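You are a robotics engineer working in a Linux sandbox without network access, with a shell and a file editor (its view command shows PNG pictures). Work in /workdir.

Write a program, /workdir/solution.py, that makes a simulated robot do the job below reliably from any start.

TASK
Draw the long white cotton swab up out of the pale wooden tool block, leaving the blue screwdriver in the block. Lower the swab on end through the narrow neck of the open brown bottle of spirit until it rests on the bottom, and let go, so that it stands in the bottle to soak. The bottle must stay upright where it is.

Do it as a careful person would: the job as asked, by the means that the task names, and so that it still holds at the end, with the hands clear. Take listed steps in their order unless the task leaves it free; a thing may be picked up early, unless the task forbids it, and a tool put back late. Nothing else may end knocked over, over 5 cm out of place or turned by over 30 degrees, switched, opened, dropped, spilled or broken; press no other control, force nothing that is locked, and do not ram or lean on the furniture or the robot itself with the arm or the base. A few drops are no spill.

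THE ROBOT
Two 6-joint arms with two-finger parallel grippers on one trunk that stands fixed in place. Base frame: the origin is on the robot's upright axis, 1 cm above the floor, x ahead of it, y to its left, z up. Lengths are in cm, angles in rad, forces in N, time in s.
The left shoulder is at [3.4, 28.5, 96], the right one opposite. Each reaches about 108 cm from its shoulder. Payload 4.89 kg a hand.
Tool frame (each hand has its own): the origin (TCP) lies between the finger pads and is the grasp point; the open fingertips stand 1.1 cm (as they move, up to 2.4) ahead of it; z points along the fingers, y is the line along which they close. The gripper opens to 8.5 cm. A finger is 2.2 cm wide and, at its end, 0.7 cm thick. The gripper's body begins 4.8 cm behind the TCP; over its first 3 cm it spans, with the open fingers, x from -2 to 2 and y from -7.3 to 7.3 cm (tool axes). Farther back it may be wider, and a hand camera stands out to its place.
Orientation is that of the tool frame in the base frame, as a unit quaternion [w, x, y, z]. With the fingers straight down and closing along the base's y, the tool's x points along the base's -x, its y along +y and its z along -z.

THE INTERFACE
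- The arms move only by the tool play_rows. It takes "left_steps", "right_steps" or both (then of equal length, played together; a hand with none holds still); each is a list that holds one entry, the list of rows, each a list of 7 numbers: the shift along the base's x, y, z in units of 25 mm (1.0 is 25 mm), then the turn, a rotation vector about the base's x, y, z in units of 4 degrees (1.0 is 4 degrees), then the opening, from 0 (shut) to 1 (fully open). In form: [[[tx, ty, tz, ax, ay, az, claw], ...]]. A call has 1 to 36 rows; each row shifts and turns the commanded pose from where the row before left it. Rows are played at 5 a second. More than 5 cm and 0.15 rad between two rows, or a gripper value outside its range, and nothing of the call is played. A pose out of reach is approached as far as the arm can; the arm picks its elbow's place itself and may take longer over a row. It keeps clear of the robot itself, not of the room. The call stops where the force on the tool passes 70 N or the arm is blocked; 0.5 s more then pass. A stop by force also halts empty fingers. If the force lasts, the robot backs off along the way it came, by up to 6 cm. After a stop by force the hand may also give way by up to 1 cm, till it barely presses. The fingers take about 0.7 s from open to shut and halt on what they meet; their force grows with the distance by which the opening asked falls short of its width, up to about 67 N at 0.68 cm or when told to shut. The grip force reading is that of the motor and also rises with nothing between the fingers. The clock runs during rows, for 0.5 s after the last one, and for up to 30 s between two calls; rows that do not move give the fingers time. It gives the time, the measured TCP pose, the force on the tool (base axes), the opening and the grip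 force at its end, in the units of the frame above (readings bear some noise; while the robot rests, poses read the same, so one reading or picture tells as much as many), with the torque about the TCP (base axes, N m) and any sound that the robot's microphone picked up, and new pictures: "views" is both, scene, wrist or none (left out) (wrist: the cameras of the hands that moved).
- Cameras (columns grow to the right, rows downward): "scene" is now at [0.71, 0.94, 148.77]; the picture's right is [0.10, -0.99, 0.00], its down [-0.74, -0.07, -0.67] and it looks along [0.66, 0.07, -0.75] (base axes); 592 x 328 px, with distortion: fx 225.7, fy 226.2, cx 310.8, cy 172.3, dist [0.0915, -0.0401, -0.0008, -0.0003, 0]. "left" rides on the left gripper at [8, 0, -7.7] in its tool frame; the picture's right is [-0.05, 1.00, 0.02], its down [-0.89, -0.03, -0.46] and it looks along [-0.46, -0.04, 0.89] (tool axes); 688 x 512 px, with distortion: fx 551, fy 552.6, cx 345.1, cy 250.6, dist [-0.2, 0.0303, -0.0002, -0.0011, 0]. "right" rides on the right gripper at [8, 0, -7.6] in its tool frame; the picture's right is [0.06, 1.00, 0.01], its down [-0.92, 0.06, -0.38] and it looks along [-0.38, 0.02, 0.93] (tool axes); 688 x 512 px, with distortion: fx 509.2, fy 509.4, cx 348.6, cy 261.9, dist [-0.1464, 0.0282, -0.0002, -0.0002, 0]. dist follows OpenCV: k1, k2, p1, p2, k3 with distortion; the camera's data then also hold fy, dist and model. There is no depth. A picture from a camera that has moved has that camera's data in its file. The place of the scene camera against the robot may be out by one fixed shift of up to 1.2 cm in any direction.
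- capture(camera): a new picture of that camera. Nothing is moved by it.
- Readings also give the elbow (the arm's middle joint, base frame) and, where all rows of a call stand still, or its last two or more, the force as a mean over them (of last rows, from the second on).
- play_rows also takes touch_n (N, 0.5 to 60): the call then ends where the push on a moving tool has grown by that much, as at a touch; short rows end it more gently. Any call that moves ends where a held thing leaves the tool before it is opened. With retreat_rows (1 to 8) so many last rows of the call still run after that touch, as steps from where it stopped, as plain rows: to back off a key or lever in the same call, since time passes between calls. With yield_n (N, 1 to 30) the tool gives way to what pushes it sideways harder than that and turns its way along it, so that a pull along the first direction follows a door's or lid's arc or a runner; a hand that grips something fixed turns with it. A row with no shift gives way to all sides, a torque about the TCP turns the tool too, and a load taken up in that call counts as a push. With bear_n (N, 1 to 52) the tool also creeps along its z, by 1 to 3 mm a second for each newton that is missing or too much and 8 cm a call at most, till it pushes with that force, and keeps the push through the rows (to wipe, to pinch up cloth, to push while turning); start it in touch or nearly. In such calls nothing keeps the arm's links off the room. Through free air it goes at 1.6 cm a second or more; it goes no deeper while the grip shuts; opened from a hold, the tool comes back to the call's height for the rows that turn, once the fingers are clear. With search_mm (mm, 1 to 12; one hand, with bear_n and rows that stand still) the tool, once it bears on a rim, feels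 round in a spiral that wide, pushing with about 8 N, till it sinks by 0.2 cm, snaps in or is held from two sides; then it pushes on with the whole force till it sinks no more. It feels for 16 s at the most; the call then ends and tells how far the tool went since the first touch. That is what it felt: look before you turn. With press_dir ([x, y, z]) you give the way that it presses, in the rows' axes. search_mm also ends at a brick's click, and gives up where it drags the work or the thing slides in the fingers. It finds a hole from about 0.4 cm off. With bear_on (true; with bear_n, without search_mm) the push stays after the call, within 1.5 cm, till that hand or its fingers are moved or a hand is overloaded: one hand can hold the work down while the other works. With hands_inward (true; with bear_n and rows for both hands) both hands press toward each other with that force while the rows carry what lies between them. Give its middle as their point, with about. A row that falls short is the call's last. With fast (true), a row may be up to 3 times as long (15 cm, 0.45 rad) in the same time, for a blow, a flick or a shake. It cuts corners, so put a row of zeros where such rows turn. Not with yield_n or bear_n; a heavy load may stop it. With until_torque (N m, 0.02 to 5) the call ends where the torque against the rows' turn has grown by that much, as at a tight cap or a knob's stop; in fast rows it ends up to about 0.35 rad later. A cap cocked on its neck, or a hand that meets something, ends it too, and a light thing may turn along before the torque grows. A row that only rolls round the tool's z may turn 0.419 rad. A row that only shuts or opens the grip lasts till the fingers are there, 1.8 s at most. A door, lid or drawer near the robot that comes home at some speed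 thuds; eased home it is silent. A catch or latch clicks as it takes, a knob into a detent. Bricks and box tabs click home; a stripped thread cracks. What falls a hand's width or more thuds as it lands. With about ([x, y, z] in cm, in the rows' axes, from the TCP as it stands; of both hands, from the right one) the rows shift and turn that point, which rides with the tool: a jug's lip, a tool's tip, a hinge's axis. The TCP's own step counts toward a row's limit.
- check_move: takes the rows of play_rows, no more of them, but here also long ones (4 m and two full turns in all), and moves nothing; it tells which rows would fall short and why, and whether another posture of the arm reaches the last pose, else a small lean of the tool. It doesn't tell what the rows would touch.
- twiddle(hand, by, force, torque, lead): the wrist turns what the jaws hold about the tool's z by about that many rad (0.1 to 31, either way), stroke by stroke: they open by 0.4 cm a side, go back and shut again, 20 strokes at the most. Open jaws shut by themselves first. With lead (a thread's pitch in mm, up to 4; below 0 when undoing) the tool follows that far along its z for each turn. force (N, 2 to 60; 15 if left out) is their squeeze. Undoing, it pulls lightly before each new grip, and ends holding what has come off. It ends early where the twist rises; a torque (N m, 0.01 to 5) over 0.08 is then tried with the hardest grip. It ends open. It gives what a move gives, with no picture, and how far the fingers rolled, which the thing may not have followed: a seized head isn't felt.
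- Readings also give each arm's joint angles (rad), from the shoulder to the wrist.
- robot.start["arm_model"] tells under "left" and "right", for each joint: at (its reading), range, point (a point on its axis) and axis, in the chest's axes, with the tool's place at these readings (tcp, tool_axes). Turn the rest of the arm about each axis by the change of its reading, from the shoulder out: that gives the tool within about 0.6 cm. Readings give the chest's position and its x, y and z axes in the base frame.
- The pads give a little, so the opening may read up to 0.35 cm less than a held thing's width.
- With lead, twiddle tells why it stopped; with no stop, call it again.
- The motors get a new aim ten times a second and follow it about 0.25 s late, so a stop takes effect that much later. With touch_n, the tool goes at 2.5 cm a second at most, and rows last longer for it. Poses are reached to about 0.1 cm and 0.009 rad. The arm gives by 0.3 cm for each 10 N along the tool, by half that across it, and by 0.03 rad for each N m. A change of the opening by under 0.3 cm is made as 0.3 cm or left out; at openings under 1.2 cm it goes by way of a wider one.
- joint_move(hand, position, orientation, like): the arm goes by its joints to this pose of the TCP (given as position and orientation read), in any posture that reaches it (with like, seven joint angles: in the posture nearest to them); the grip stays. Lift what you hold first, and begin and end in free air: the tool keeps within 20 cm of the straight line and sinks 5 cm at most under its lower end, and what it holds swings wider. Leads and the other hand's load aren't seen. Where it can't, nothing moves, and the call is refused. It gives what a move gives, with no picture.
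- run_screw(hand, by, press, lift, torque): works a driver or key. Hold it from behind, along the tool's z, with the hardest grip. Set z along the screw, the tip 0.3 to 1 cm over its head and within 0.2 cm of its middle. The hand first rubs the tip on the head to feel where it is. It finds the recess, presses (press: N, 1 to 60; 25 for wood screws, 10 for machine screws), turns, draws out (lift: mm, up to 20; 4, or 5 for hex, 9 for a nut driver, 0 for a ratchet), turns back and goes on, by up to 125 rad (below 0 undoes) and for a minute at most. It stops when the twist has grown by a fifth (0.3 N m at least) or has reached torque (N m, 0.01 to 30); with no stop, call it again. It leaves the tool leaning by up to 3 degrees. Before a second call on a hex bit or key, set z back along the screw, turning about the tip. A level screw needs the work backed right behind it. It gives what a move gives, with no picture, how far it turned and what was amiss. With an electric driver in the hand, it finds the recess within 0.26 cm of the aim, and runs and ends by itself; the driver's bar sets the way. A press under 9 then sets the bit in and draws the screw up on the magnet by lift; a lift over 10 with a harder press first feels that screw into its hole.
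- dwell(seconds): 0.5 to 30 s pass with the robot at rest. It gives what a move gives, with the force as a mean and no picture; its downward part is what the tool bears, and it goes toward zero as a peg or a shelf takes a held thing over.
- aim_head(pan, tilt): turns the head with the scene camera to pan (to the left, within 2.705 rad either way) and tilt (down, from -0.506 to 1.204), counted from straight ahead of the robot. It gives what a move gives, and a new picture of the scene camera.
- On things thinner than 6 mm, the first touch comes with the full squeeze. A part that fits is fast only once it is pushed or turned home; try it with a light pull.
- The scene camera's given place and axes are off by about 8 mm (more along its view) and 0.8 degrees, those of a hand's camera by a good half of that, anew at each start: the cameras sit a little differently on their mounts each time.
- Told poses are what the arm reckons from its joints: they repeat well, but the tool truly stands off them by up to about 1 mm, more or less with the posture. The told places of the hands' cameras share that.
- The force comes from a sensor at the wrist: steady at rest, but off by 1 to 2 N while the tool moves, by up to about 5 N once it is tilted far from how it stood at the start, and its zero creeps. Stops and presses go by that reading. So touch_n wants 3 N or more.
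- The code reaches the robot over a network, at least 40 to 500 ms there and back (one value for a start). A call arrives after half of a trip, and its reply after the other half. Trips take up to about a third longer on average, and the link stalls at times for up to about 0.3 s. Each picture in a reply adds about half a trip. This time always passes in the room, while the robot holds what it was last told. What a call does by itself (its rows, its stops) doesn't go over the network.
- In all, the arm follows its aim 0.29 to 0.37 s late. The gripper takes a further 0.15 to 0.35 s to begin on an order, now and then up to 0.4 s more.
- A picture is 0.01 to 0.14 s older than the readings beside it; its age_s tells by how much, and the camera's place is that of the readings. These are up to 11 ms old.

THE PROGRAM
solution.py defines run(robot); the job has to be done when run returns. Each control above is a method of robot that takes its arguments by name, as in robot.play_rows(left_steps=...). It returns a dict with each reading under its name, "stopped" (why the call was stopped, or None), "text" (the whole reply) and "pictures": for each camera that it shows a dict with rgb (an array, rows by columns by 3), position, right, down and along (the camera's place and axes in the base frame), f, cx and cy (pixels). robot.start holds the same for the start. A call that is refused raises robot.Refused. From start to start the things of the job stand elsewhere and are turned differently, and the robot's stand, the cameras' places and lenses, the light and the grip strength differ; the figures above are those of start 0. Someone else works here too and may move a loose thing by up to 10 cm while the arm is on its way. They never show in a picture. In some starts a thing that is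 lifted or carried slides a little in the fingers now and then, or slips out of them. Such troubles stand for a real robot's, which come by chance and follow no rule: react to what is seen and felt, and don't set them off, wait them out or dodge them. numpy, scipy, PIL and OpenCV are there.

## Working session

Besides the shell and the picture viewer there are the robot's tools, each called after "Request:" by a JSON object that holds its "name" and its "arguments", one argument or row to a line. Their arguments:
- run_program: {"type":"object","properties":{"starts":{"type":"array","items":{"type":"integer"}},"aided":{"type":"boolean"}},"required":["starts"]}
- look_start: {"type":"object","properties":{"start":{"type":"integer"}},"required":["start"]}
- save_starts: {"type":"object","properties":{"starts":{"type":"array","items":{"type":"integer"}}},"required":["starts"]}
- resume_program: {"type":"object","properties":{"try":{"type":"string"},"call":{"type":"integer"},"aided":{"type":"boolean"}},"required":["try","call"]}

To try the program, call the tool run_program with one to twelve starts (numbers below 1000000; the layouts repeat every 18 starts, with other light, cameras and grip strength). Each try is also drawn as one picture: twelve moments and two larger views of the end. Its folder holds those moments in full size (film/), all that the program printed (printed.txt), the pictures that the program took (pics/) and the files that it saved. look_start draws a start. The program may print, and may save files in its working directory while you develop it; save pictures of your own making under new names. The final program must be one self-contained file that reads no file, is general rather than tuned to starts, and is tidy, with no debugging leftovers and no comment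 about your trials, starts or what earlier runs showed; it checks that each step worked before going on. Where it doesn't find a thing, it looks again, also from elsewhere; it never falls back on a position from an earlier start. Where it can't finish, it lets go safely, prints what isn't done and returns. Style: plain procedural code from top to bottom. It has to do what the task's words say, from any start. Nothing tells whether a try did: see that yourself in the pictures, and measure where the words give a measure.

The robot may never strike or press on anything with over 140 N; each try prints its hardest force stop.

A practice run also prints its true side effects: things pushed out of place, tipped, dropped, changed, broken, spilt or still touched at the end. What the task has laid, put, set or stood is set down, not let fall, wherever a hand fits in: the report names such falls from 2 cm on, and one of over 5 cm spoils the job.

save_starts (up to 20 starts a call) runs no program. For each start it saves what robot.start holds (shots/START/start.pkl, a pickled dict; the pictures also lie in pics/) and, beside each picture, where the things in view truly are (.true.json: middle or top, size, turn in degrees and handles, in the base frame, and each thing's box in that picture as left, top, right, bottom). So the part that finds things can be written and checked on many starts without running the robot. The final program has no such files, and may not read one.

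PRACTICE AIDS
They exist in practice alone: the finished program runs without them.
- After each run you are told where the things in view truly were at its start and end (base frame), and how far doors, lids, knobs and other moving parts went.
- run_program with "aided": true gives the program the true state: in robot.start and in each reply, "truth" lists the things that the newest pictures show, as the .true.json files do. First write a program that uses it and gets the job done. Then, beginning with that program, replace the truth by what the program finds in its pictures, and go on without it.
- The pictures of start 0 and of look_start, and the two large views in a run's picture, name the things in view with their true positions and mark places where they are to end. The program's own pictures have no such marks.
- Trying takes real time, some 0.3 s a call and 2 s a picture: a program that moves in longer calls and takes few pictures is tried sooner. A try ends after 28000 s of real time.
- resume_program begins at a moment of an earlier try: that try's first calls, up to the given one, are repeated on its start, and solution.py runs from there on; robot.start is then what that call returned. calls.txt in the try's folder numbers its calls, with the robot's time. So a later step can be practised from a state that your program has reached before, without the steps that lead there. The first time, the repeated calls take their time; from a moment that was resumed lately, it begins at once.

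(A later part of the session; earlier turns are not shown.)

```bash
cd /workdir && sed -n 1,420p solution.py
```

```text
"""Draws the cotton swab out of the tool block, turns its cotton end down and stands it in the spirit bottle.

The hands' cameras map the table and find both things. One hand, the worker, draws the swab
and sets it down; the other one helps to turn it over and then watches it go into the neck.

Lengths are in cm and angles in rad, in the robot's base frame. A pose is a pair
(position, axes) of the TCP, with the tool's x, y and z as the columns of axes.
A hold is where the swab's two ends lie in the tool frame, as two rows: first the
end behind the fingertips (its top), then the one that points away from the hand.
"""
from itertools import combinations, product
from types import SimpleNamespace

import cv2
import numpy as np
from scipy import ndimage
from scipy.optimize import least_squares
from scipy.spatial.distance import cdist
from scipy.spatial.transform import Rotation

HANDS = ("left", "right")
UP = np.array([0.0, 0.0, 1.0])


class Setback(Exception):
    """A step did not work; the message says which."""


def succeeds(job, step, *arguments):
    """Runs a step and tells whether it worked; if not, prints why."""
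    try:
        step(job, *arguments)
    except (Setback, job.robot.Refused) as setback:
        print(f"Setback: {setback}.")
        return False
    return True


# ---------------------------------------------------------------- geometry

def unit(v):
    return v / np.maximum(np.linalg.norm(v, axis=-1, keepdims=True), 1e-9)


def turn(rotvec):
    return Rotation.from_rotvec(rotvec).as_matrix()


def turn_between(a, b):
    """The smallest turn that takes direction a to direction b."""
    axis = np.cross(a, b)
    return turn(unit(axis) * np.arctan2(np.linalg.norm(axis), a @ b))


def heading(azimuth):
    return np.array([np.cos(azimuth), np.sin(azimuth), 0.0])


def azimuth_of(v):
    return np.arctan2(v[1], v[0])


def tool_axes(azimuth, tilt):
    """Fingers that point down, swung out by tilt toward azimuth, the camera under them."""
    return turn(UP * azimuth) @ turn([0, -tilt, 0]) @ np.diag([-1.0, 1.0, -1.0])


def shifted(pose, shift):
    return pose[0] + shift, pose[1]


def drawn_back(pose, distance):
    return shifted(pose, -distance * pose[1][:, 2])


def pose_change(a, b):
    """Shift and rotation vector from pose a to pose b."""
    return b[0] - a[0], Rotation.from_matrix(b[1] @ a[1].T).as_rotvec()


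def poses_between(a, b, spacing):
    """Evenly spaced poses after a, up to b; a turn of 1 rad counts as 25 cm."""
    shift, rotvec = pose_change(a, b)
    count = int(max(np.linalg.norm(shift), 25 * np.linalg.norm(rotvec)) / spacing) + 1
    return [(a[0] + part * shift, turn(part * rotvec) @ a[1]) for part in np.arange(1, count + 1) / count]


def pose_of(reading, hand):
    w, x, y, z = reading[hand + "_orientation"]
    return np.array(reading[hand + "_position"], float), Rotation.from_quat([x, y, z, w]).as_matrix()


def meeting_point(lines):
    """The point nearest to lines, each given by two points, and its largest distance from them."""
    across = [np.eye(3) - np.outer(unit(b - a), unit(b - a)) for a, b in lines]
    point = np.linalg.lstsq(sum(across), sum(m @ a for m, (a, _) in zip(across, lines)), rcond=None)[0]
    return point, max(np.linalg.norm(m @ (point - a)) for m, (a, _) in zip(across, lines))


# ---------------------------------------------------------------- pictures

BLACK = 2.4             # every tone inside a picture is above this


def project(view, points):
    """Pixels (column, row) of points; those far outside the picture come out at -1000."""
    q = (points - view.position) @ view.axes
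    xy = q[..., :2] / np.maximum(q[..., 2:], 1e-3)
    x, y = xy[..., 0], xy[..., 1]
    r2 = x * x + y * y
    k1, k2, p1, p2, k3 = view.dist
    gain = 1 + r2 * (k1 + r2 * (k2 + r2 * k3))
    bent = np.stack([x * gain + 2 * p1 * x * y + p2 * (r2 + 2 * x * x),
                     y * gain + 2 * p2 * x * y + p1 * (r2 + 2 * y * y)], -1)
    return np.where(r2[..., None] < 1.8, bent * view.focal + view.centre, -1000.0)


def rays(view, pixels):
    """Unit directions in which the pixels look."""
    bent = (np.asarray(pixels, float) - view.centre) / view.focal
    xy = cv2.undistortPointsIter(bent.reshape(-1, 1, 2), np.eye(3), view.dist, None, None,
                                 (cv2.TERM_CRITERIA_COUNT, 20, 0)).reshape(bent.shape)
    return unit(np.concatenate([xy, np.ones_like(xy[..., :1])], -1)) @ view.axes.T


def sample(image, pixels):
    """The image's values at the pixels, zero outside it."""
    flat = np.asarray(pixels, np.float32).reshape(-1, 2)
    grid = np.pad(flat, ((0, -len(flat) % 256), (0, 0))).reshape(-1, 256, 2)
    values = cv2.remap(image, grid, None, cv2.INTER_LINEAR).reshape(-1, *image.shape[2:])
    return values[:len(flat)].reshape(np.shape(pixels)[:-1] + image.shape[2:])


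def blur(image, sigma):
    return cv2.GaussianBlur(image, (0, 0), sigma)


def at_height(view, directions, z):
    """Where rays from the camera reach the height z."""
    return view.position + directions * ((z - view.position[2]) / np.minimum(directions[..., 2], -0.02))[..., None]


def finger_reach(opening):
    """How far the fingertips stand ahead of the TCP."""
    return np.interp(opening, [0.0, 3.0, 6.0, 8.5], [2.4, 2.35, 1.95, 1.1])


def make_view(arm, reading):
    """A hand camera's picture with its geometry and a mask of what the fingers leave in sight."""
    picture = reading["pictures"][arm.hand]
    position, axes = pose_of(reading, arm.hand)
    camera_axes = np.column_stack([picture["right"], picture["down"], picture["along"]])
    rgb = np.asarray(picture["rgb"], np.float32)
    view = SimpleNamespace(
        arm=arm, pose=(position, axes), opening=reading[arm.hand + "_opening"], tone=np.log(blur(rgb, 0.6) + 12),
        position=picture["position"] + camera_axes @ arm.camera_error, axes=camera_axes,
        focal=np.array([picture["f"], picture.get("fy", picture["f"])]),
        centre=np.array([picture["cx"], picture["cy"]]),
        dist=np.array(picture.get("dist", np.zeros(5)), float))
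    view.sight = np.ones(rgb.shape[:2], np.float32)
    inner, tip = view.opening / 2, finger_reach(view.opening)
    for side in (-1, 1):
        for outer, back, front in ((inner + 1.6, -2.0, tip + 0.2), (7.5, -3.5, tip - 3.8)):
            box = np.array(list(product((-1.4, 1.4), (side * (inner - 0.3), side * outer), (back, front))))
            edges = np.concatenate([np.linspace(a, b, 12) for a, b in combinations(box, 2)])
            pixels = project(view, position + edges @ axes.T)
            pixels = pixels[pixels[:, 0] > -1000]
            if len(pixels) > 2:
                cv2.fillConvexPoly(view.sight, cv2.convexHull(pixels.astype(np.int32)), 0)
    return view


def pad_outline(view):
    """Points round the pale side face of each finger pad, their inward normals, and which lie on its ends."""
    inner, outer, tip = view.opening / 2 + 0.155, view.opening / 2 + 0.675, finger_reach(view.opening)
    edges = [(inner, z, 1, 0) for z in np.linspace(tip - 3.6, tip - 0.6, 6)]
    edges += [(outer, z, -1, 0) for z in np.linspace(tip - 3.6, tip - 1.5, 4)]
    edges += [(y, z, 0, 1.5) for y in np.linspace(inner + 0.08, outer - 0.08, 4) for z in (tip - 0.32, tip - 3.76)]
    y, z, across, along = np.array([(side * y, z, side * a, b) for y, z, a, b in edges for side in (-1, 1)]).T
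    position, axes = view.pose
    points = position + np.column_stack([np.full_like(y, 1.1), y, z]) @ axes.T
    return points, np.column_stack([0 * y, across, along]) @ axes.T, along > 0


def camera_error(views):
    """The shift that makes a camera see the pads of its own fingers where they are."""
    shift = np.zeros(3)
    for span, count, gap in ((1.1, 23, 0.15), (0.35, 17, 0.07), (0.06, 9, 0.03)):
        shifts = shift + np.array(list(product(np.linspace(-span, span, count), repeat=3))) * [1, 1, 2]
        scores = 0
        for view in views:
            points, normals, ends = pad_outline(view)
            points = points - (shifts @ view.axes.T)[:, None]
            inside, outside = (sample(view.tone, project(view, points + sign * gap * normals)) for sign in (1, -1))
            step = (inside - outside) * (np.minimum(inside, outside) > BLACK)
            scores += np.tanh(np.where(ends, np.abs(step).mean(-1), step.mean(-1)) / 0.4).mean(-1)
        shift = shifts[scores.argmax()]
    return shift if scores.max() > 0.3 * len(views) else np.zeros(3)


# ---------------------------------------------------------------- the table and what stands on it

def stereo_points(views):
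    """Surface points in the first view, from matching it with the others over level planes."""
    first = views[0]
    rows, columns = first.sight.shape
    pixels = np.stack(np.meshgrid(np.arange(0, columns, 2.0), np.arange(0, rows, 2.0)), -1)
    directions = rays(first, pixels)
    greys = [blur(view.tone.mean(-1), 0.7) for view in views]

    def local(image):
        return cv2.blur(image, (7, 7))

    own = sample(greys[0], pixels).astype(float)
    own_mean = local(own)
    own_spread = local(own * own) - own_mean ** 2 + 2e-5
    nearness = np.linspace(1 / 400, 1 / 18, 120)
    scores = np.zeros((len(nearness),) + own.shape, np.float32)
    for score, near in zip(scores, nearness):
        points = at_height(first, directions, first.position[2] - 1 / near)
        for view, grey in zip(views[1:], greys[1:]):
            other = sample(grey, project(view, points)).astype(float)
            mean = local(other)
            spread = local(other * other) - mean ** 2 + 2e-5
            match = (local(own * other) - own_mean * mean) / (0.5 * (own_spread + spread))
            score += (match - 2 * np.abs(mean - own_mean)) / (len(views) - 1)
    best = scores.argmax(0).clip(1, len(nearness) - 2)
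    before, peak, after = (np.take_along_axis(scores, best[None] + k, 0)[0] for k in (-1, 0, 1))
    rival = np.where(np.abs(np.arange(len(nearness))[:, None, None] - best) > 5, scores, -1).max(0)
    good = (peak > 0.7) & (1 - rival > 1.6 * (1 - peak) + 0.02) & (sample(first.sight, pixels) > 0.5)
    planes = np.where(good & (directions[..., 2] < -0.2), best, 0).astype(np.int16)
    cv2.filterSpeckles(planes, 0, 60, 1)
    fine = best + np.clip(0.5 * (after - before) / np.maximum(2 * peak - before - after, 1e-6), -1, 1)
    near = np.interp(fine, np.arange(len(nearness)), nearness)
    points = at_height(first, directions, first.position[2] - 1 / near)[planes > 1]
    return points[np.linalg.norm(points - first.position, axis=1) < 92]


def table_height(points, guess):
    """The height, within 20 cm of the guess, at which most points lie."""
    heights = points[np.abs(points[:, 2] - guess) < 20, 2]
    if len(heights) < 500:
        return None
    counts, edges = np.histogram(heights, np.arange(guess - 20, guess + 20, 0.25))
    peak = edges[ndimage.gaussian_filter1d(counts.astype(float), 2).argmax()]
    return np.median(heights[np.abs(heights - peak) < 1.5])


def obstacle_columns(points, table):
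    """x, y and top of each square centimetre on which something stands."""
    raised = points[points[:, 2] > table + 2]
    cells, cell_of = np.unique(np.rint(raised[:, :2]), axis=0, return_inverse=True)
    columns = [[0.0, 0.0, 0.0]]
    for index, cell in enumerate(cells):
        heights = np.sort(raised[cell_of.ravel() == index, 2])
        if len(heights) >= 3:
            columns.append([*cell, heights[-2]])
    return np.array(columns)


def bare_spots(points, table):
    """Places, 4 cm apart, where the top of the table was seen."""
    level = points[np.abs(points[:, 2] - table) < 1]
    return 4 * np.unique(np.rint(level * [1, 1, 0] / 4), axis=0) + table * UP


def cut_down(columns, centre, radius, top):
    """The columns, with those around centre no higher than top."""
    near = np.linalg.norm(columns[:, :2] - centre[:2], axis=1) < radius
    return np.column_stack([columns[:, :2], np.where(near, np.minimum(columns[:, 2], top), columns[:, 2])])


def gap_to_columns(spheres, columns):
    aside = np.maximum(cdist(spheres[:, :2], columns[:, :2]) - 0.5, 0)
    above = np.maximum(spheres[:, 2:3] - columns[:, 2], 0)
    return (np.sqrt((aside ** 2 + above ** 2).min(1)) - spheres[:, 3]).min()


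def gap_between(spheres, others):
    return (cdist(spheres[:, :3], others[:, :3]) - spheres[:, 3:] - others[:, 3]).min()


def rod(a, b, radius, count):
    """Spheres (x, y, z, radius) from a to b."""
    return np.column_stack([np.linspace(a, b, count), np.full(count, radius)])


# ---------------------------------------------------------------- seeing the bottle

BOTTLE_HEIGHT = 12.6    # nominal; the true height is measured against the table
BOTTLE_FLOOR = 0.968    # depth of the inner bottom, as a fraction of the height
# Radius over depth below the mouth, both as fractions of the bottle's height.
BOTTLE_DEPTH = [0.0, 0.14, 0.141, 0.165, 0.166, 0.18, 0.345, 1.0]
BOTTLE_RADIUS = [0.089, 0.089, 0.118, 0.118, 0.089, 0.095, 0.196, 0.196]


def bottle_outline(eye):
    """Outline points and outward normals of a bottle of height 1 with its mouth at the origin."""
    depths = np.union1d(np.linspace(0, 1, 51), BOTTLE_DEPTH)
    radii = np.interp(depths, BOTTLE_DEPTH, BOTTLE_RADIUS)
    toward = unit(eye * [1, 1, 0])
    sideways = np.cross(UP, toward)
    spots = []
    for depth in np.r_[0.01:0.13:0.02, 0.2:0.5:0.025, 0.5:0.97:0.06]:
        lower, radius, upper = np.interp(depth + np.array([0.005, 0, -0.005]), BOTTLE_DEPTH, BOTTLE_RADIUS)
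        cosine = (radius + (upper - lower) / 0.01 * (eye[2] + depth)) / (eye @ toward)
        if abs(cosine) < 1:
            spots += [(depth, radius, sign * np.arccos(cosine)) for sign in (-1, 1)]
    for depth, count in ((0.0, 28), (BOTTLE_DEPTH[2], 28), (BOTTLE_DEPTH[6], 28), (1.0, 20)):
        radius = np.interp(depth, BOTTLE_DEPTH, BOTTLE_RADIUS)
        spots += [(depth, radius, angle) for angle in np.arange(count) * 2 * np.pi / count]
    depth, radius, angle = np.array(spots).T
    outward = np.outer(np.cos(angle), toward) + np.outer(np.sin(angle), sideways)
    points = outward * radius[:, None] - np.outer(depth, UP)
    share = (eye[2] + depths) / (eye[2] + depth[:, None])
    crossing = eye[:2] + share[..., None] * (points - eye)[:, None, :2]
    free = (np.linalg.norm(crossing, axis=-1) - radii).min(1) > -0.004
    normals = unit(np.cross(np.cross(UP, outward), points - eye))
    normals *= np.sign((normals * outward).sum(1))[:, None]
    return points[free], normals[free]


def fit_bottle(view, mouth, height):
    """The mouth's place that lays the outline on the picture's edges, and the share that then fits."""
    share = 0.0
    for reach in (6, 4, 2):
        points, normals = bottle_outline((view.position - mouth) / height)
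        points = points * height
        pixels = project(view, mouth + points)
        across = unit(project(view, mouth + points + 0.05 * normals) - pixels)
        offsets = np.arange(-reach - 1, reach + 1.01, 0.25)
        probes = pixels[:, None] + offsets[:, None] * across[:, None]
        seen = sample(view.sight, probes).min(1) > 0.99
        if seen.sum() < 20:
            return mouth, 0.0
        colours = np.exp(sample(view.tone, probes[seen]))
        step = (colours[:, 8:] - colours[:, :-8]) / colours.mean(1, keepdims=True)
        glass = points[seen, 2] > -0.5 * height
        edge = np.where(glass[:, None], step[..., 1:].mean(-1), np.abs(step).mean(-1))
        found = pixels[seen] + offsets[4:-4][edge.argmax(1), None] * across[seen]
        weight = np.clip(edge.max(1) / 0.15, 0, 1) * np.where(glass, 1, 0.5)

        def misfit(place):
            return ((project(view, place + points[seen]) - found) * across[seen]).sum(1)

        mouth = least_squares(lambda place: np.r_[weight * misfit(place), 0.5 * (place - mouth)],
                              mouth, loss="cauchy", f_scale=0.7).x
        slack = 0.6 + 0.04 * view.focal[0] / np.linalg.norm(mouth - view.position)
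        share = np.mean(((np.abs(misfit(mouth)) < slack) & (edge.max(1) > 0.06))[glass])
    return mouth, share


def bottles_in(view, table):
    """Amber bottles that stand on the table in one picture, each with its mouth, height and fit."""
    rows, columns = view.sight.shape
    pixels = np.stack(np.meshgrid(np.arange(0, columns, 3.0), np.arange(0, rows, 3.0)), -1)
    mouths = at_height(view, rays(view, pixels), table + BOTTLE_HEIGHT)
    cool = np.where(view.sight > 0, blur(view.tone[..., 1:].mean(-1), 1.0), 0)
    scores = np.zeros(pixels.shape[:2])
    for row, column in product(range(0, scores.shape[0], 16), range(0, scores.shape[1], 16)):
        tile = np.s_[row:row + 16, column:column + 16]
        eye = view.position - mouths[tile].mean((0, 1))
        if np.linalg.norm(eye) > 110:
            continue
        points, normals = bottle_outline(eye / BOTTLE_HEIGHT)
        glass = points[:, 2] > -0.5
        points, normals = mouths[tile][:, :, None] + points[glass] * BOTTLE_HEIGHT, normals[glass]
        outside, inside = (sample(cool, project(view, points + gap * normals)) for gap in (0.4, -0.4))
        scores[tile] = (np.tanh((outside - inside) / 0.25) * (np.minimum(outside, inside) > BLACK)).mean(-1)
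    peaks = (scores == ndimage.maximum_filter(scores, 11)) & (scores > 0.4)
    found = []
    for mouth in mouths[peaks][np.argsort(-scores[peaks])[:5]]:
        mouth, share = fit_bottle(view, mouth, BOTTLE_HEIGHT)
        neck = mouth + np.array(list(product((-0.6, 0, 0.6), (-0.6, 0, 0.6), (0, -0.6))))
        amber = np.median(sample(view.tone, project(view, neck)) @ [1, 0, -1])
        scale = (table - view.position[2]) / (mouth[2] - BOTTLE_HEIGHT - view.position[2])
        if share > 0.68 and amber > 0.8 and 0.75 < scale < 1.25:
            found.append(SimpleNamespace(view=view, mouth=view.position + scale * (mouth - view.position),
                                         height=scale * BOTTLE_HEIGHT, share=share))
    return found


def mouth_near(view, mouth, height):
    """Where this picture shows the mouth that is expected at mouth, or None."""
    spacing = 0.15 + 0.008 * np.linalg.norm(mouth - view.position)
    fits = [fit_bottle(view, mouth + view.axes[:, :2] @ offset, height)
            for offset in product((0, -spacing, spacing), repeat=2)]
    found, share = max(fits, key=lambda fit: fit[1])
    return found if share > 0.55 else None


# ---------------------------------------------------------------- seeing the swab

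HEAD_MIDDLE = 0.6       # from the swab's cotton end to where the cotton is thickest
HEAD_RADIUS = 0.23
STICK_RADIUS = 0.12


def white_heads(view, height):
    """Pixels and scores of small white blobs that could be an upright cotton head at about this height."""
    white = np.ascontiguousarray(view.tone.min(-1))
    distance = np.linalg.norm(at_height(view, view.axes[:, 2], height) - view.position)
    size = max(0.8, 0.7 * HEAD_RADIUS * view.focal[0] / distance)
    response = (blur(white, size) - blur(white, 2.5 * size)) * view.sight
    pixels = np.argwhere((response == ndimage.maximum_filter(response, 5)) & (response > 0.02))[:, ::-1]
    if not len(pixels):
        return np.zeros((0, 2)), np.zeros(0)
    directions = rays(view, pixels)
    centres = view.position + directions * (view.position[2] - height) / np.maximum(-directions[:, 2:], 0.3)
    side = unit(np.cross(UP, directions))
    onward = np.cross(directions, side)
    inside = [0.15 * UP, -0.3 * UP, 0.1 * side, -0.1 * side]
    outside = [k * UP + sign * 0.6 * side for k in (0.3, -0.2, -0.8) for sign in (-1, 1)]
    beyond = [HEAD_MIDDLE * UP + 0.55 * onward + k * side for k in (-0.3, -0.15, 0, 0.15, 0.3)]
    inside, outside, beyond = (np.sort([sample(white, project(view, centres + offset)) for offset in offsets], 0)
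                               for offsets in (inside, outside, beyond))
    scores = inside[1] - np.maximum(outside[-2], beyond[-1])
    tint = np.ptp(sample(view.tone, pixels), axis=-1)
    good = (scores > 0.06) & (tint < 0.5) & (sample(white, pixels) > np.median(white))
    return pixels[good].astype(float), np.tanh(scores[good] / 0.3)
```

Request:
{"name": "run_program", "arguments": {
  "starts": [212,213,214,215,216,217,218,219,220,221,222,223]
}}

```text
start 212: the program ran to its end; ended at 173 s after 58 calls; force stops 0; side effects: none; picture: runs/031_start212/film.png
truly, at the start (base frame, cm): cotton swab middle [88.0, 6.6, 90.6], turned 128.0 degrees; spirit bottle top [85.3, -29.1, 82.4], turned 114.0 degrees; spirit bottle middle [85.3, -29.1, 88.7], turned 114.0 degrees; yellow polishing cloth middle [65.9, 47.2, 82.0], its own corners [[51.3, 48.1, 82.1], [64.5, 32.9, 82.0], [79.8, 46.1, 82.1], [66.6, 61.3, 82.0]], 100% lying open; toothbrush middle [87.0, 18.8, 82.8], turned 13.0 degrees
truly, at the end (base frame, cm): cotton swab middle [85.2, -28.7, 90.4], turned 91.0 degrees; spirit bottle top [85.3, -29.1, 82.4], turned 114.0 degrees
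The swab stands in the bottle.

start 213: the program ran to its end; ended at 178 s after 58 calls; force stops 0; side effects: none; picture: runs/031_start213/film.png
truly, at the start (base frame, cm): cotton swab middle [85.8, 2.4, 78.4], turned 119.0 degrees; spirit bottle top [75.8, -17.5, 71.2], turned 94.0 degrees; spirit bottle middle [75.8, -17.5, 76.8], turned 94.0 degrees; pen pot middle [80.1, 21.4, 75.6], turned 33.0 degrees; yellow polishing cloth middle [66.8, 37.9, 70.9], its own corners [[54.0, 39.2, 70.9], [65.2, 25.4, 70.9], [79.1, 36.6, 70.9], [67.9, 50.4, 70.9]], 100% lying open; toothbrush middle [85.0, 14.6, 71.6], turned 35.0 degrees; book middle [97.4, -18.7, 81.8], turned 36.0 degrees; spirit bottle cap middle [92.3, -34.0, 71.6], turned -20.0 degrees; felt polishing block middle [83.4, 34.4, 72.1], turned 2.0 degrees; small screwdriver middle [93.4, 7.5, 77.0], turned -41.0 degrees; wooden tool block middle [89.4, 5.3, 72.7], turned -61.0 degrees
truly, at the end (base frame, cm): cotton swab middle [76.2, -17.3, 78.3], turned 108.0 degrees; spirit bottle top [75.8, -17.5, 71.2], turned 94.0 degrees; magnifying glass middle [94.1, 42.5, 122.3], turned -39.0 degrees
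The swab stands in the bottle.

start 214: the program ran to its end; ended at 168 s after 56 calls; force stops 0; side effects: none; picture: runs/031_start214/film.png
truly, at the start (base frame, cm): cotton swab middle [90.7, 21.9, 86.5], turned 135.0 degrees; spirit bottle top [92.5, -8.0, 78.6], turned -149.0 degrees; toothbrush middle [86.9, 36.6, 79.1], turned 51.0 degrees; yellow polishing cloth middle [62.7, 56.5, 78.3], its own corners [[48.7, 54.8, 78.3], [63.9, 42.8, 78.3], [76.0, 58.0, 78.3], [60.8, 69.9, 78.3]], 100% lying open; small screwdriver middle [97.2, 29.5, 84.9], turned -25.0 degrees; felt polishing block middle [82.5, 56.7, 79.5], turned -33.0 degrees; wooden tool block middle [93.7, 26.0, 80.2], turned -45.0 degrees; filling cradle middle [92.4, 53.7, 79.6], turned -38.0 degrees
truly, at the end (base frame, cm): cotton swab middle [92.2, -7.7, 86.3], turned 20.0 degrees; spirit bottle top [92.5, -8.0, 78.6], turned -149.0 degrees
The swab stands in the bottle.

start 215: the program ran to its end; ended at 175 s after 58 calls; force stops 0; side effects: none; picture: runs/031_start215/film.png
truly, at the start (base frame, cm): cotton swab middle [92.6, 23.8, 77.9], turned 126.0 degrees; spirit bottle top [98.4, 12.1, 70.8], turned 13.0 degrees; book middle [68.3, 25.4, 80.8], turned -83.0 degrees; yellow polishing cloth middle [67.2, 54.3, 70.5], its own corners [[54.6, 52.7, 70.5], [68.4, 41.9, 70.5], [79.3, 55.7, 70.5], [65.5, 66.5, 70.5]], 100% lying open
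truly, at the end (base frame, cm): cotton swab middle [98.9, 11.9, 77.8], turned -12.0 degrees; spirit bottle top [98.4, 12.1, 70.8], turned 13.0 degrees; book middle [68.3, 25.4, 80.8], turned -83.0 degrees; magnifying glass middle [92.3, 64.5, 121.1], turned -26.0 degrees
truly, parts that move: chrome diamond lighter snuffer lid turns from 0 (shut) to 95 (open) degrees: -0 at the start, -0 to -0 on the way, -0 at the end; chrome diamond lighter roller turns from 0 (shut) to 360 (open) degrees: 0 at the start, 0 to 0 on the way, 0 at the end
The swab stands in the bottle.

start 216: the program ran to its end; ended at 176 s after 58 calls; force stops 0; side effects: none; picture: runs/031_start216/film.png
truly, at the start (base frame, cm): cotton swab middle [90.5, 4.6, 85.4], turned 126.0 degrees; spirit bottle top [84.0, -14.0, 77.5], turned -106.0 degrees; yellow polishing cloth middle [66.9, 43.0, 77.2], its own corners [[52.9, 43.4, 77.2], [66.1, 29.3, 77.2], [80.3, 42.5, 77.2], [67.1, 56.6, 77.2]], 100% lying open; spirit bottle middle [84.0, -14.0, 83.6], turned -106.0 degrees; felt polishing block middle [85.7, 40.3, 78.3], turned -48.0 degrees; polish tin lid middle [89.6, 47.0, 78.9], turned -33.0 degrees; metal polish tin middle [89.6, 47.0, 78.1], turned -33.0 degrees; filling cradle middle [93.6, 33.9, 78.5], turned -84.0 degrees; toothbrush middle [86.5, 13.9, 78.0], turned 60.0 degrees; lighter fuel can middle [84.3, 67.0, 83.3], turned -24.0 degrees; brass barley lighter middle [97.5, 55.0, 81.8], turned -51.0 degrees; small screwdriver middle [98.1, 11.0, 83.9], turned -34.0 degrees; spirit bottle cap middle [101.5, -34.0, 77.9], turned -21.0 degrees; ribbed steel lighter middle [101.9, 51.4, 81.8], turned -39.0 degrees; wooden tool block middle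 [94.1, 8.1, 79.2], turned -54.0 degrees; glass soaking dish middle [104.6, 29.8, 79.2], turned -77.0 degrees
truly, at the end (base frame, cm): cotton swab middle [84.4, -13.7, 85.2], turned 105.0 degrees; spirit bottle top [84.0, -14.0, 77.5], turned -106.0 degrees
truly, parts that move: fuel can spout turns from 0 (shut) to 90 (open) degrees: -0 at the start, -0 to -0 on the way, -0 at the end
The swab stands in the bottle.

start 217: the program ran to its end; ended at 199 s after 58 calls; force stops 0; side effects: none; picture: runs/031_start217/film.png
truly, at the start (base frame, cm): spirit bottle top [77.8, -15.5, 73.3], turned -53.0 degrees; spirit bottle middle [77.8, -15.5, 78.9], turned -53.0 degrees; yellow polishing cloth middle [72.6, 40.9, 73.0], its own corners [[59.6, 42.0, 73.0], [71.0, 28.3, 73.0], [84.9, 39.7, 73.0], [73.4, 53.5, 73.0]], 100% lying open; toothbrush middle [90.3, 15.9, 73.7], turned 37.0 degrees; felt polishing block middle [90.1, 38.4, 74.2], turned -56.0 degrees; small screwdriver middle [98.5, 9.2, 79.2], turned -43.0 degrees; filling cradle middle [95.6, 27.8, 74.2], turned -23.0 degrees; wooden tool block middle [94.4, 7.2, 74.8], turned -63.0 degrees
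truly, at the end (base frame, cm): cotton swab middle [77.4, -15.6, 80.4], turned 114.0 degrees; spirit bottle top [77.8, -15.5, 73.3], turned -53.0 degrees
truly, parts that move: black enamel lighter snuffer lid turns from 0 (shut) to 95 (open) degrees: -0 at the start, -0 to -0 on the way, -0 at the end
The swab stands in the bottle.

start 218: the program ran to its end; ended at 186 s after 58 calls; force stops 0; side effects: none; picture: runs/031_start218/film.png
truly, at the start (base frame, cm): cotton swab middle [88.5, -0.5, 79.3], turned 131.0 degrees; spirit bottle top [74.8, -4.8, 72.1], turned -31.0 degrees; book middle [84.7, -21.6, 81.3], turned -171.0 degrees; yellow polishing cloth middle [69.0, 36.1, 71.8], its own corners [[56.2, 37.4, 71.8], [67.3, 23.6, 71.8], [81.2, 34.6, 71.8], [70.2, 48.5, 71.8]], 100% lying open; felt polishing block middle [85.7, 32.2, 72.9], turned -71.0 degrees; spirit bottle middle [74.8, -4.8, 77.7], turned -31.0 degrees; toothbrush middle [83.7, 12.8, 72.4], turned 2.0 degrees; polish tin lid middle [89.7, 39.9, 73.3], turned -13.0 degrees; metal polish tin middle [89.7, 39.9, 72.5], turned -13.0 degrees; filling cradle middle [96.2, 28.5, 73.0], turned -57.0 degrees; small screwdriver middle [94.8, 6.1, 77.9], turned -29.0 degrees; magnifying glass middle [96.2, 40.3, 123.1], turned -40.0 degrees; wooden tool block middle [91.4, 3.1, 73.6], turned -49.0 degrees; brass barley lighter middle [96.4, 46.5, 76.0], turned -60.0 degrees; glass soaking dish middle [101.8, 21.2, 73.8], turned -72.0 degrees; ribbed steel lighter middle [99.9, 42.6, 76.0], turned -48.0 degrees
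truly, at the end (base frame, cm): cotton swab middle [75.2, -4.8, 79.2], turned -13.0 degrees; spirit bottle top [74.8, -4.8, 72.1], turned -31.0 degrees; magnifying glass middle [96.2, 40.3, 123.1], turned -40.0 degrees
truly, parts that move: chrome diamond lighter snuffer lid turns from 0 (shut) to 95 (open) degrees: -0 at the start, -0 to -0 on the way, -0 at the end
The swab stands in the bottle.

start 219: the program ran to its end; ended at 169 s after 56 calls; force stops 0; side effects: none; picture: runs/031_start219/film.png
truly, at the start (base frame, cm): cotton swab middle [84.4, 9.5, 90.6], turned 122.0 degrees; spirit bottle top [79.9, -6.5, 82.4], turned -17.0 degrees; spirit bottle middle [79.9, -6.5, 88.8], turned -17.0 degrees; yellow polishing cloth middle [57.9, 47.2, 82.1], its own corners [[43.3, 46.6, 82.1], [58.0, 32.9, 82.1], [71.8, 47.6, 82.1], [57.1, 61.3, 82.1]], 100% lying open; toothbrush middle [81.9, 25.8, 82.9], turned 71.0 degrees; felt polishing block middle [78.1, 45.5, 83.3], turned -53.0 degrees; small screwdriver middle [92.7, 15.7, 89.0], turned -38.0 degrees; book middle [97.5, -15.7, 92.6], turned -134.0 degrees; wooden tool block middle [88.3, 13.0, 84.1], turned -58.0 degrees; polish tin lid middle [82.3, 54.6, 83.9], turned -45.0 degrees; filling cradle middle [89.2, 45.2, 83.6], turned -58.0 degrees; metal polish tin middle [82.3, 54.6, 83.0], turned -45.0 degrees
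truly, at the end (base frame, cm): cotton swab middle [79.9, -6.3, 90.4], turned 0.0 degrees; spirit bottle top [79.9, -6.5, 82.4], turned -17.0 degrees
The swab stands in the bottle.

start 220: the program ran to its end; ended at 176 s after 56 calls; force stops 0; side effects: none; picture: runs/031_start220/film.png
truly, at the start (base frame, cm): cotton swab middle [91.0, 0.5, 89.0], turned 153.0 degrees; spirit bottle top [96.5, -21.8, 80.8], turned 4.0 degrees; book middle [74.6, -10.1, 91.0], turned -162.0 degrees; yellow polishing cloth middle [68.5, 42.9, 80.4], its own corners [[53.9, 44.3, 80.5], [66.6, 28.7, 80.4], [82.3, 41.4, 80.5], [69.7, 57.0, 80.4]], 100% lying open; toothbrush middle [86.8, 17.0, 81.3], turned 5.0 degrees; felt polishing block middle [88.2, 38.3, 81.8], turned -36.0 degrees
truly, at the end (base frame, cm): cotton swab middle [96.1, -21.6, 88.8], turned 116.0 degrees; spirit bottle top [96.5, -21.8, 80.8], turned 4.0 degrees
The swab stands in the bottle.

start 221: the program ran to its end; ended at 206 s after 63 calls; force stops 0; side effects: none; picture: runs/031_start221/film.png
truly, at the start (base frame, cm): cotton swab middle [94.8, -1.2, 81.4], turned 120.0 degrees; spirit bottle top [92.5, -35.0, 74.0], turned -100.0 degrees; yellow polishing cloth middle [75.5, 35.6, 73.7], its own corners [[62.4, 37.0, 73.7], [73.6, 22.8, 73.7], [87.9, 34.0, 73.7], [76.7, 48.2, 73.7]], 100% lying open; felt polishing block middle [93.6, 31.1, 74.9], turned -21.0 degrees; filling cradle middle [97.9, 22.9, 75.0], turned -2.0 degrees; polish tin lid middle [97.5, 37.2, 75.3], turned -48.0 degrees; metal polish tin middle [97.5, 37.2, 74.5], turned -48.0 degrees; spirit bottle middle [92.5, -35.0, 79.7], turned -100.0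 degrees; toothbrush middle [95.9, 11.5, 74.4], turned 19.0 degrees; fuel can spout middle [94.7, 56.1, 84.8], turned to -0.0 degrees (shut 0.0, open 90.0); brass barley lighter snuffer lid middle [104.0, 43.9, 80.8], turned to -0.0 degrees (shut 0.0, open 95.0); ribbed steel lighter snuffer lid middle [107.2, 39.5, 80.8], turned to -0.0 degrees (shut 0.0, open 95.0); brass barley lighter middle [104.5, 43.6, 78.1], turned -64.0 degrees; small screwdriver middle [102.5, 4.1, 80.0], turned -40.0 degrees; lighter fuel can middle [94.8, 56.7, 79.4], turned -93.0 degrees; ribbed steel lighter roller middle [107.4, 40.3, 78.9], turned to 0.0 degrees (shut 0.0, open 360.0)
truly, at the end (base frame, cm): cotton swab middle [92.4, -34.6, 81.3], turned 94.0 degrees; spirit bottle top [92.5, -35.0, 74.0], turned -100.0 degrees
truly, parts that move: fuel can spout turns from 0 (shut) to 90 (open) degrees: -0 at the start, -0 to -0 on the way, -0 at the end; brass barley lighter snuffer lid turns from 0 (shut) to 95 (open) degrees: -0 at the start, -0 to -0 on the way, -0 at the end; ribbed steel lighter snuffer lid turns from 0 (shut) to 95 (open) degrees: -0 at the start, -0 to -0 on the way, -0 at the end; ribbed steel lighter roller turns from 0 (shut) to 360 (open) degrees: 0 at the start, 0 to 0 on the way, 0 at the end; black enamel lighter snuffer lid turns from 0 (shut) to 95 (open) degrees: -0 at the start, -0 to -0 on the way, -0 at the end
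The swab stands in the bottle.

start 222: the program ran to its end; ended at 186 s after 55 calls; force stops 0; side effects: none; picture: runs/031_start222/film.png
truly, at the start (base frame, cm): spirit bottle top [84.7, 1.7, 79.2], turned 119.0 degrees; book middle [67.5, 20.1, 88.9], turned 156.0 degrees; toothbrush middle [83.7, 36.2, 79.7], turned 41.0 degrees; yellow polishing cloth middle [60.2, 56.5, 78.8], its own corners [[46.0, 55.1, 78.9], [61.1, 42.6, 78.8], [73.8, 57.7, 78.9], [58.6, 70.2, 78.9]], 100% lying open; felt polishing block middle [80.0, 55.4, 80.2], turned -31.0 degrees; small screwdriver middle [96.2, 29.1, 85.6], turned -34.0 degrees; wooden tool block middle [92.2, 26.2, 80.9], turned -54.0 degrees; spirit bottle middle [84.7, 1.7, 85.4], turned 119.0 degrees; filling cradle middle [90.3, 52.9, 80.3], turned -40.0 degrees; polish tin lid middle [85.0, 62.1, 80.5], turned -40.0 degrees; metal polish tin middle [85.0, 62.1, 79.7], turned -40.0 degrees
truly, at the end (base frame, cm): cotton swab middle [84.7, 2.2, 87.0], turned -21.0 degrees; spirit bottle top [84.7, 1.7, 79.2], turned 119.0 degrees; book middle [67.5, 20.1, 88.9], turned 156.0 degrees
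truly, parts that move: black enamel lighter snuffer lid turns from 0 (shut) to 95 (open) degrees: -0 at the start, -0 to -0 on the way, -0 at the end
The swab stands in the bottle.

start 223: the program ran to its end; ended at 173 s after 59 calls; force stops 0; side effects: none; picture: runs/031_start223/film.png
truly, at the start (base frame, cm): spirit bottle top [76.4, -1.5, 79.8], turned -115.0 degrees; book middle [92.4, -15.9, 91.9], turned -45.0 degrees; pen pot middle [70.2, 21.4, 84.5], turned -177.0 degrees; spirit bottle middle [76.4, -1.5, 86.0], turned -115.0 degrees; yellow polishing cloth middle [66.4, 42.3, 79.4], its own corners [[52.1, 43.0, 79.5], [65.3, 28.3, 79.4], [80.1, 41.5, 79.5], [66.9, 56.2, 79.4]], 100% lying open; toothbrush middle [83.9, 15.7, 80.2], turned 42.0 degrees; spirit bottle cap middle [100.1, -37.1, 80.2], turned -82.0 degrees; felt polishing block middle [86.7, 37.9, 80.6], turned -71.0 degrees; small screwdriver middle [96.0, 10.0, 86.3], turned -19.0 degrees
truly, at the end (base frame, cm): cotton swab middle [76.6, -1.0, 87.7], turned -20.0 degrees; spirit bottle top [76.4, -1.5, 79.8], turned -115.0 degrees; pen pot middle [70.2, 21.4, 84.5], turned -177.0 degrees
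The swab stands in the bottle.
```

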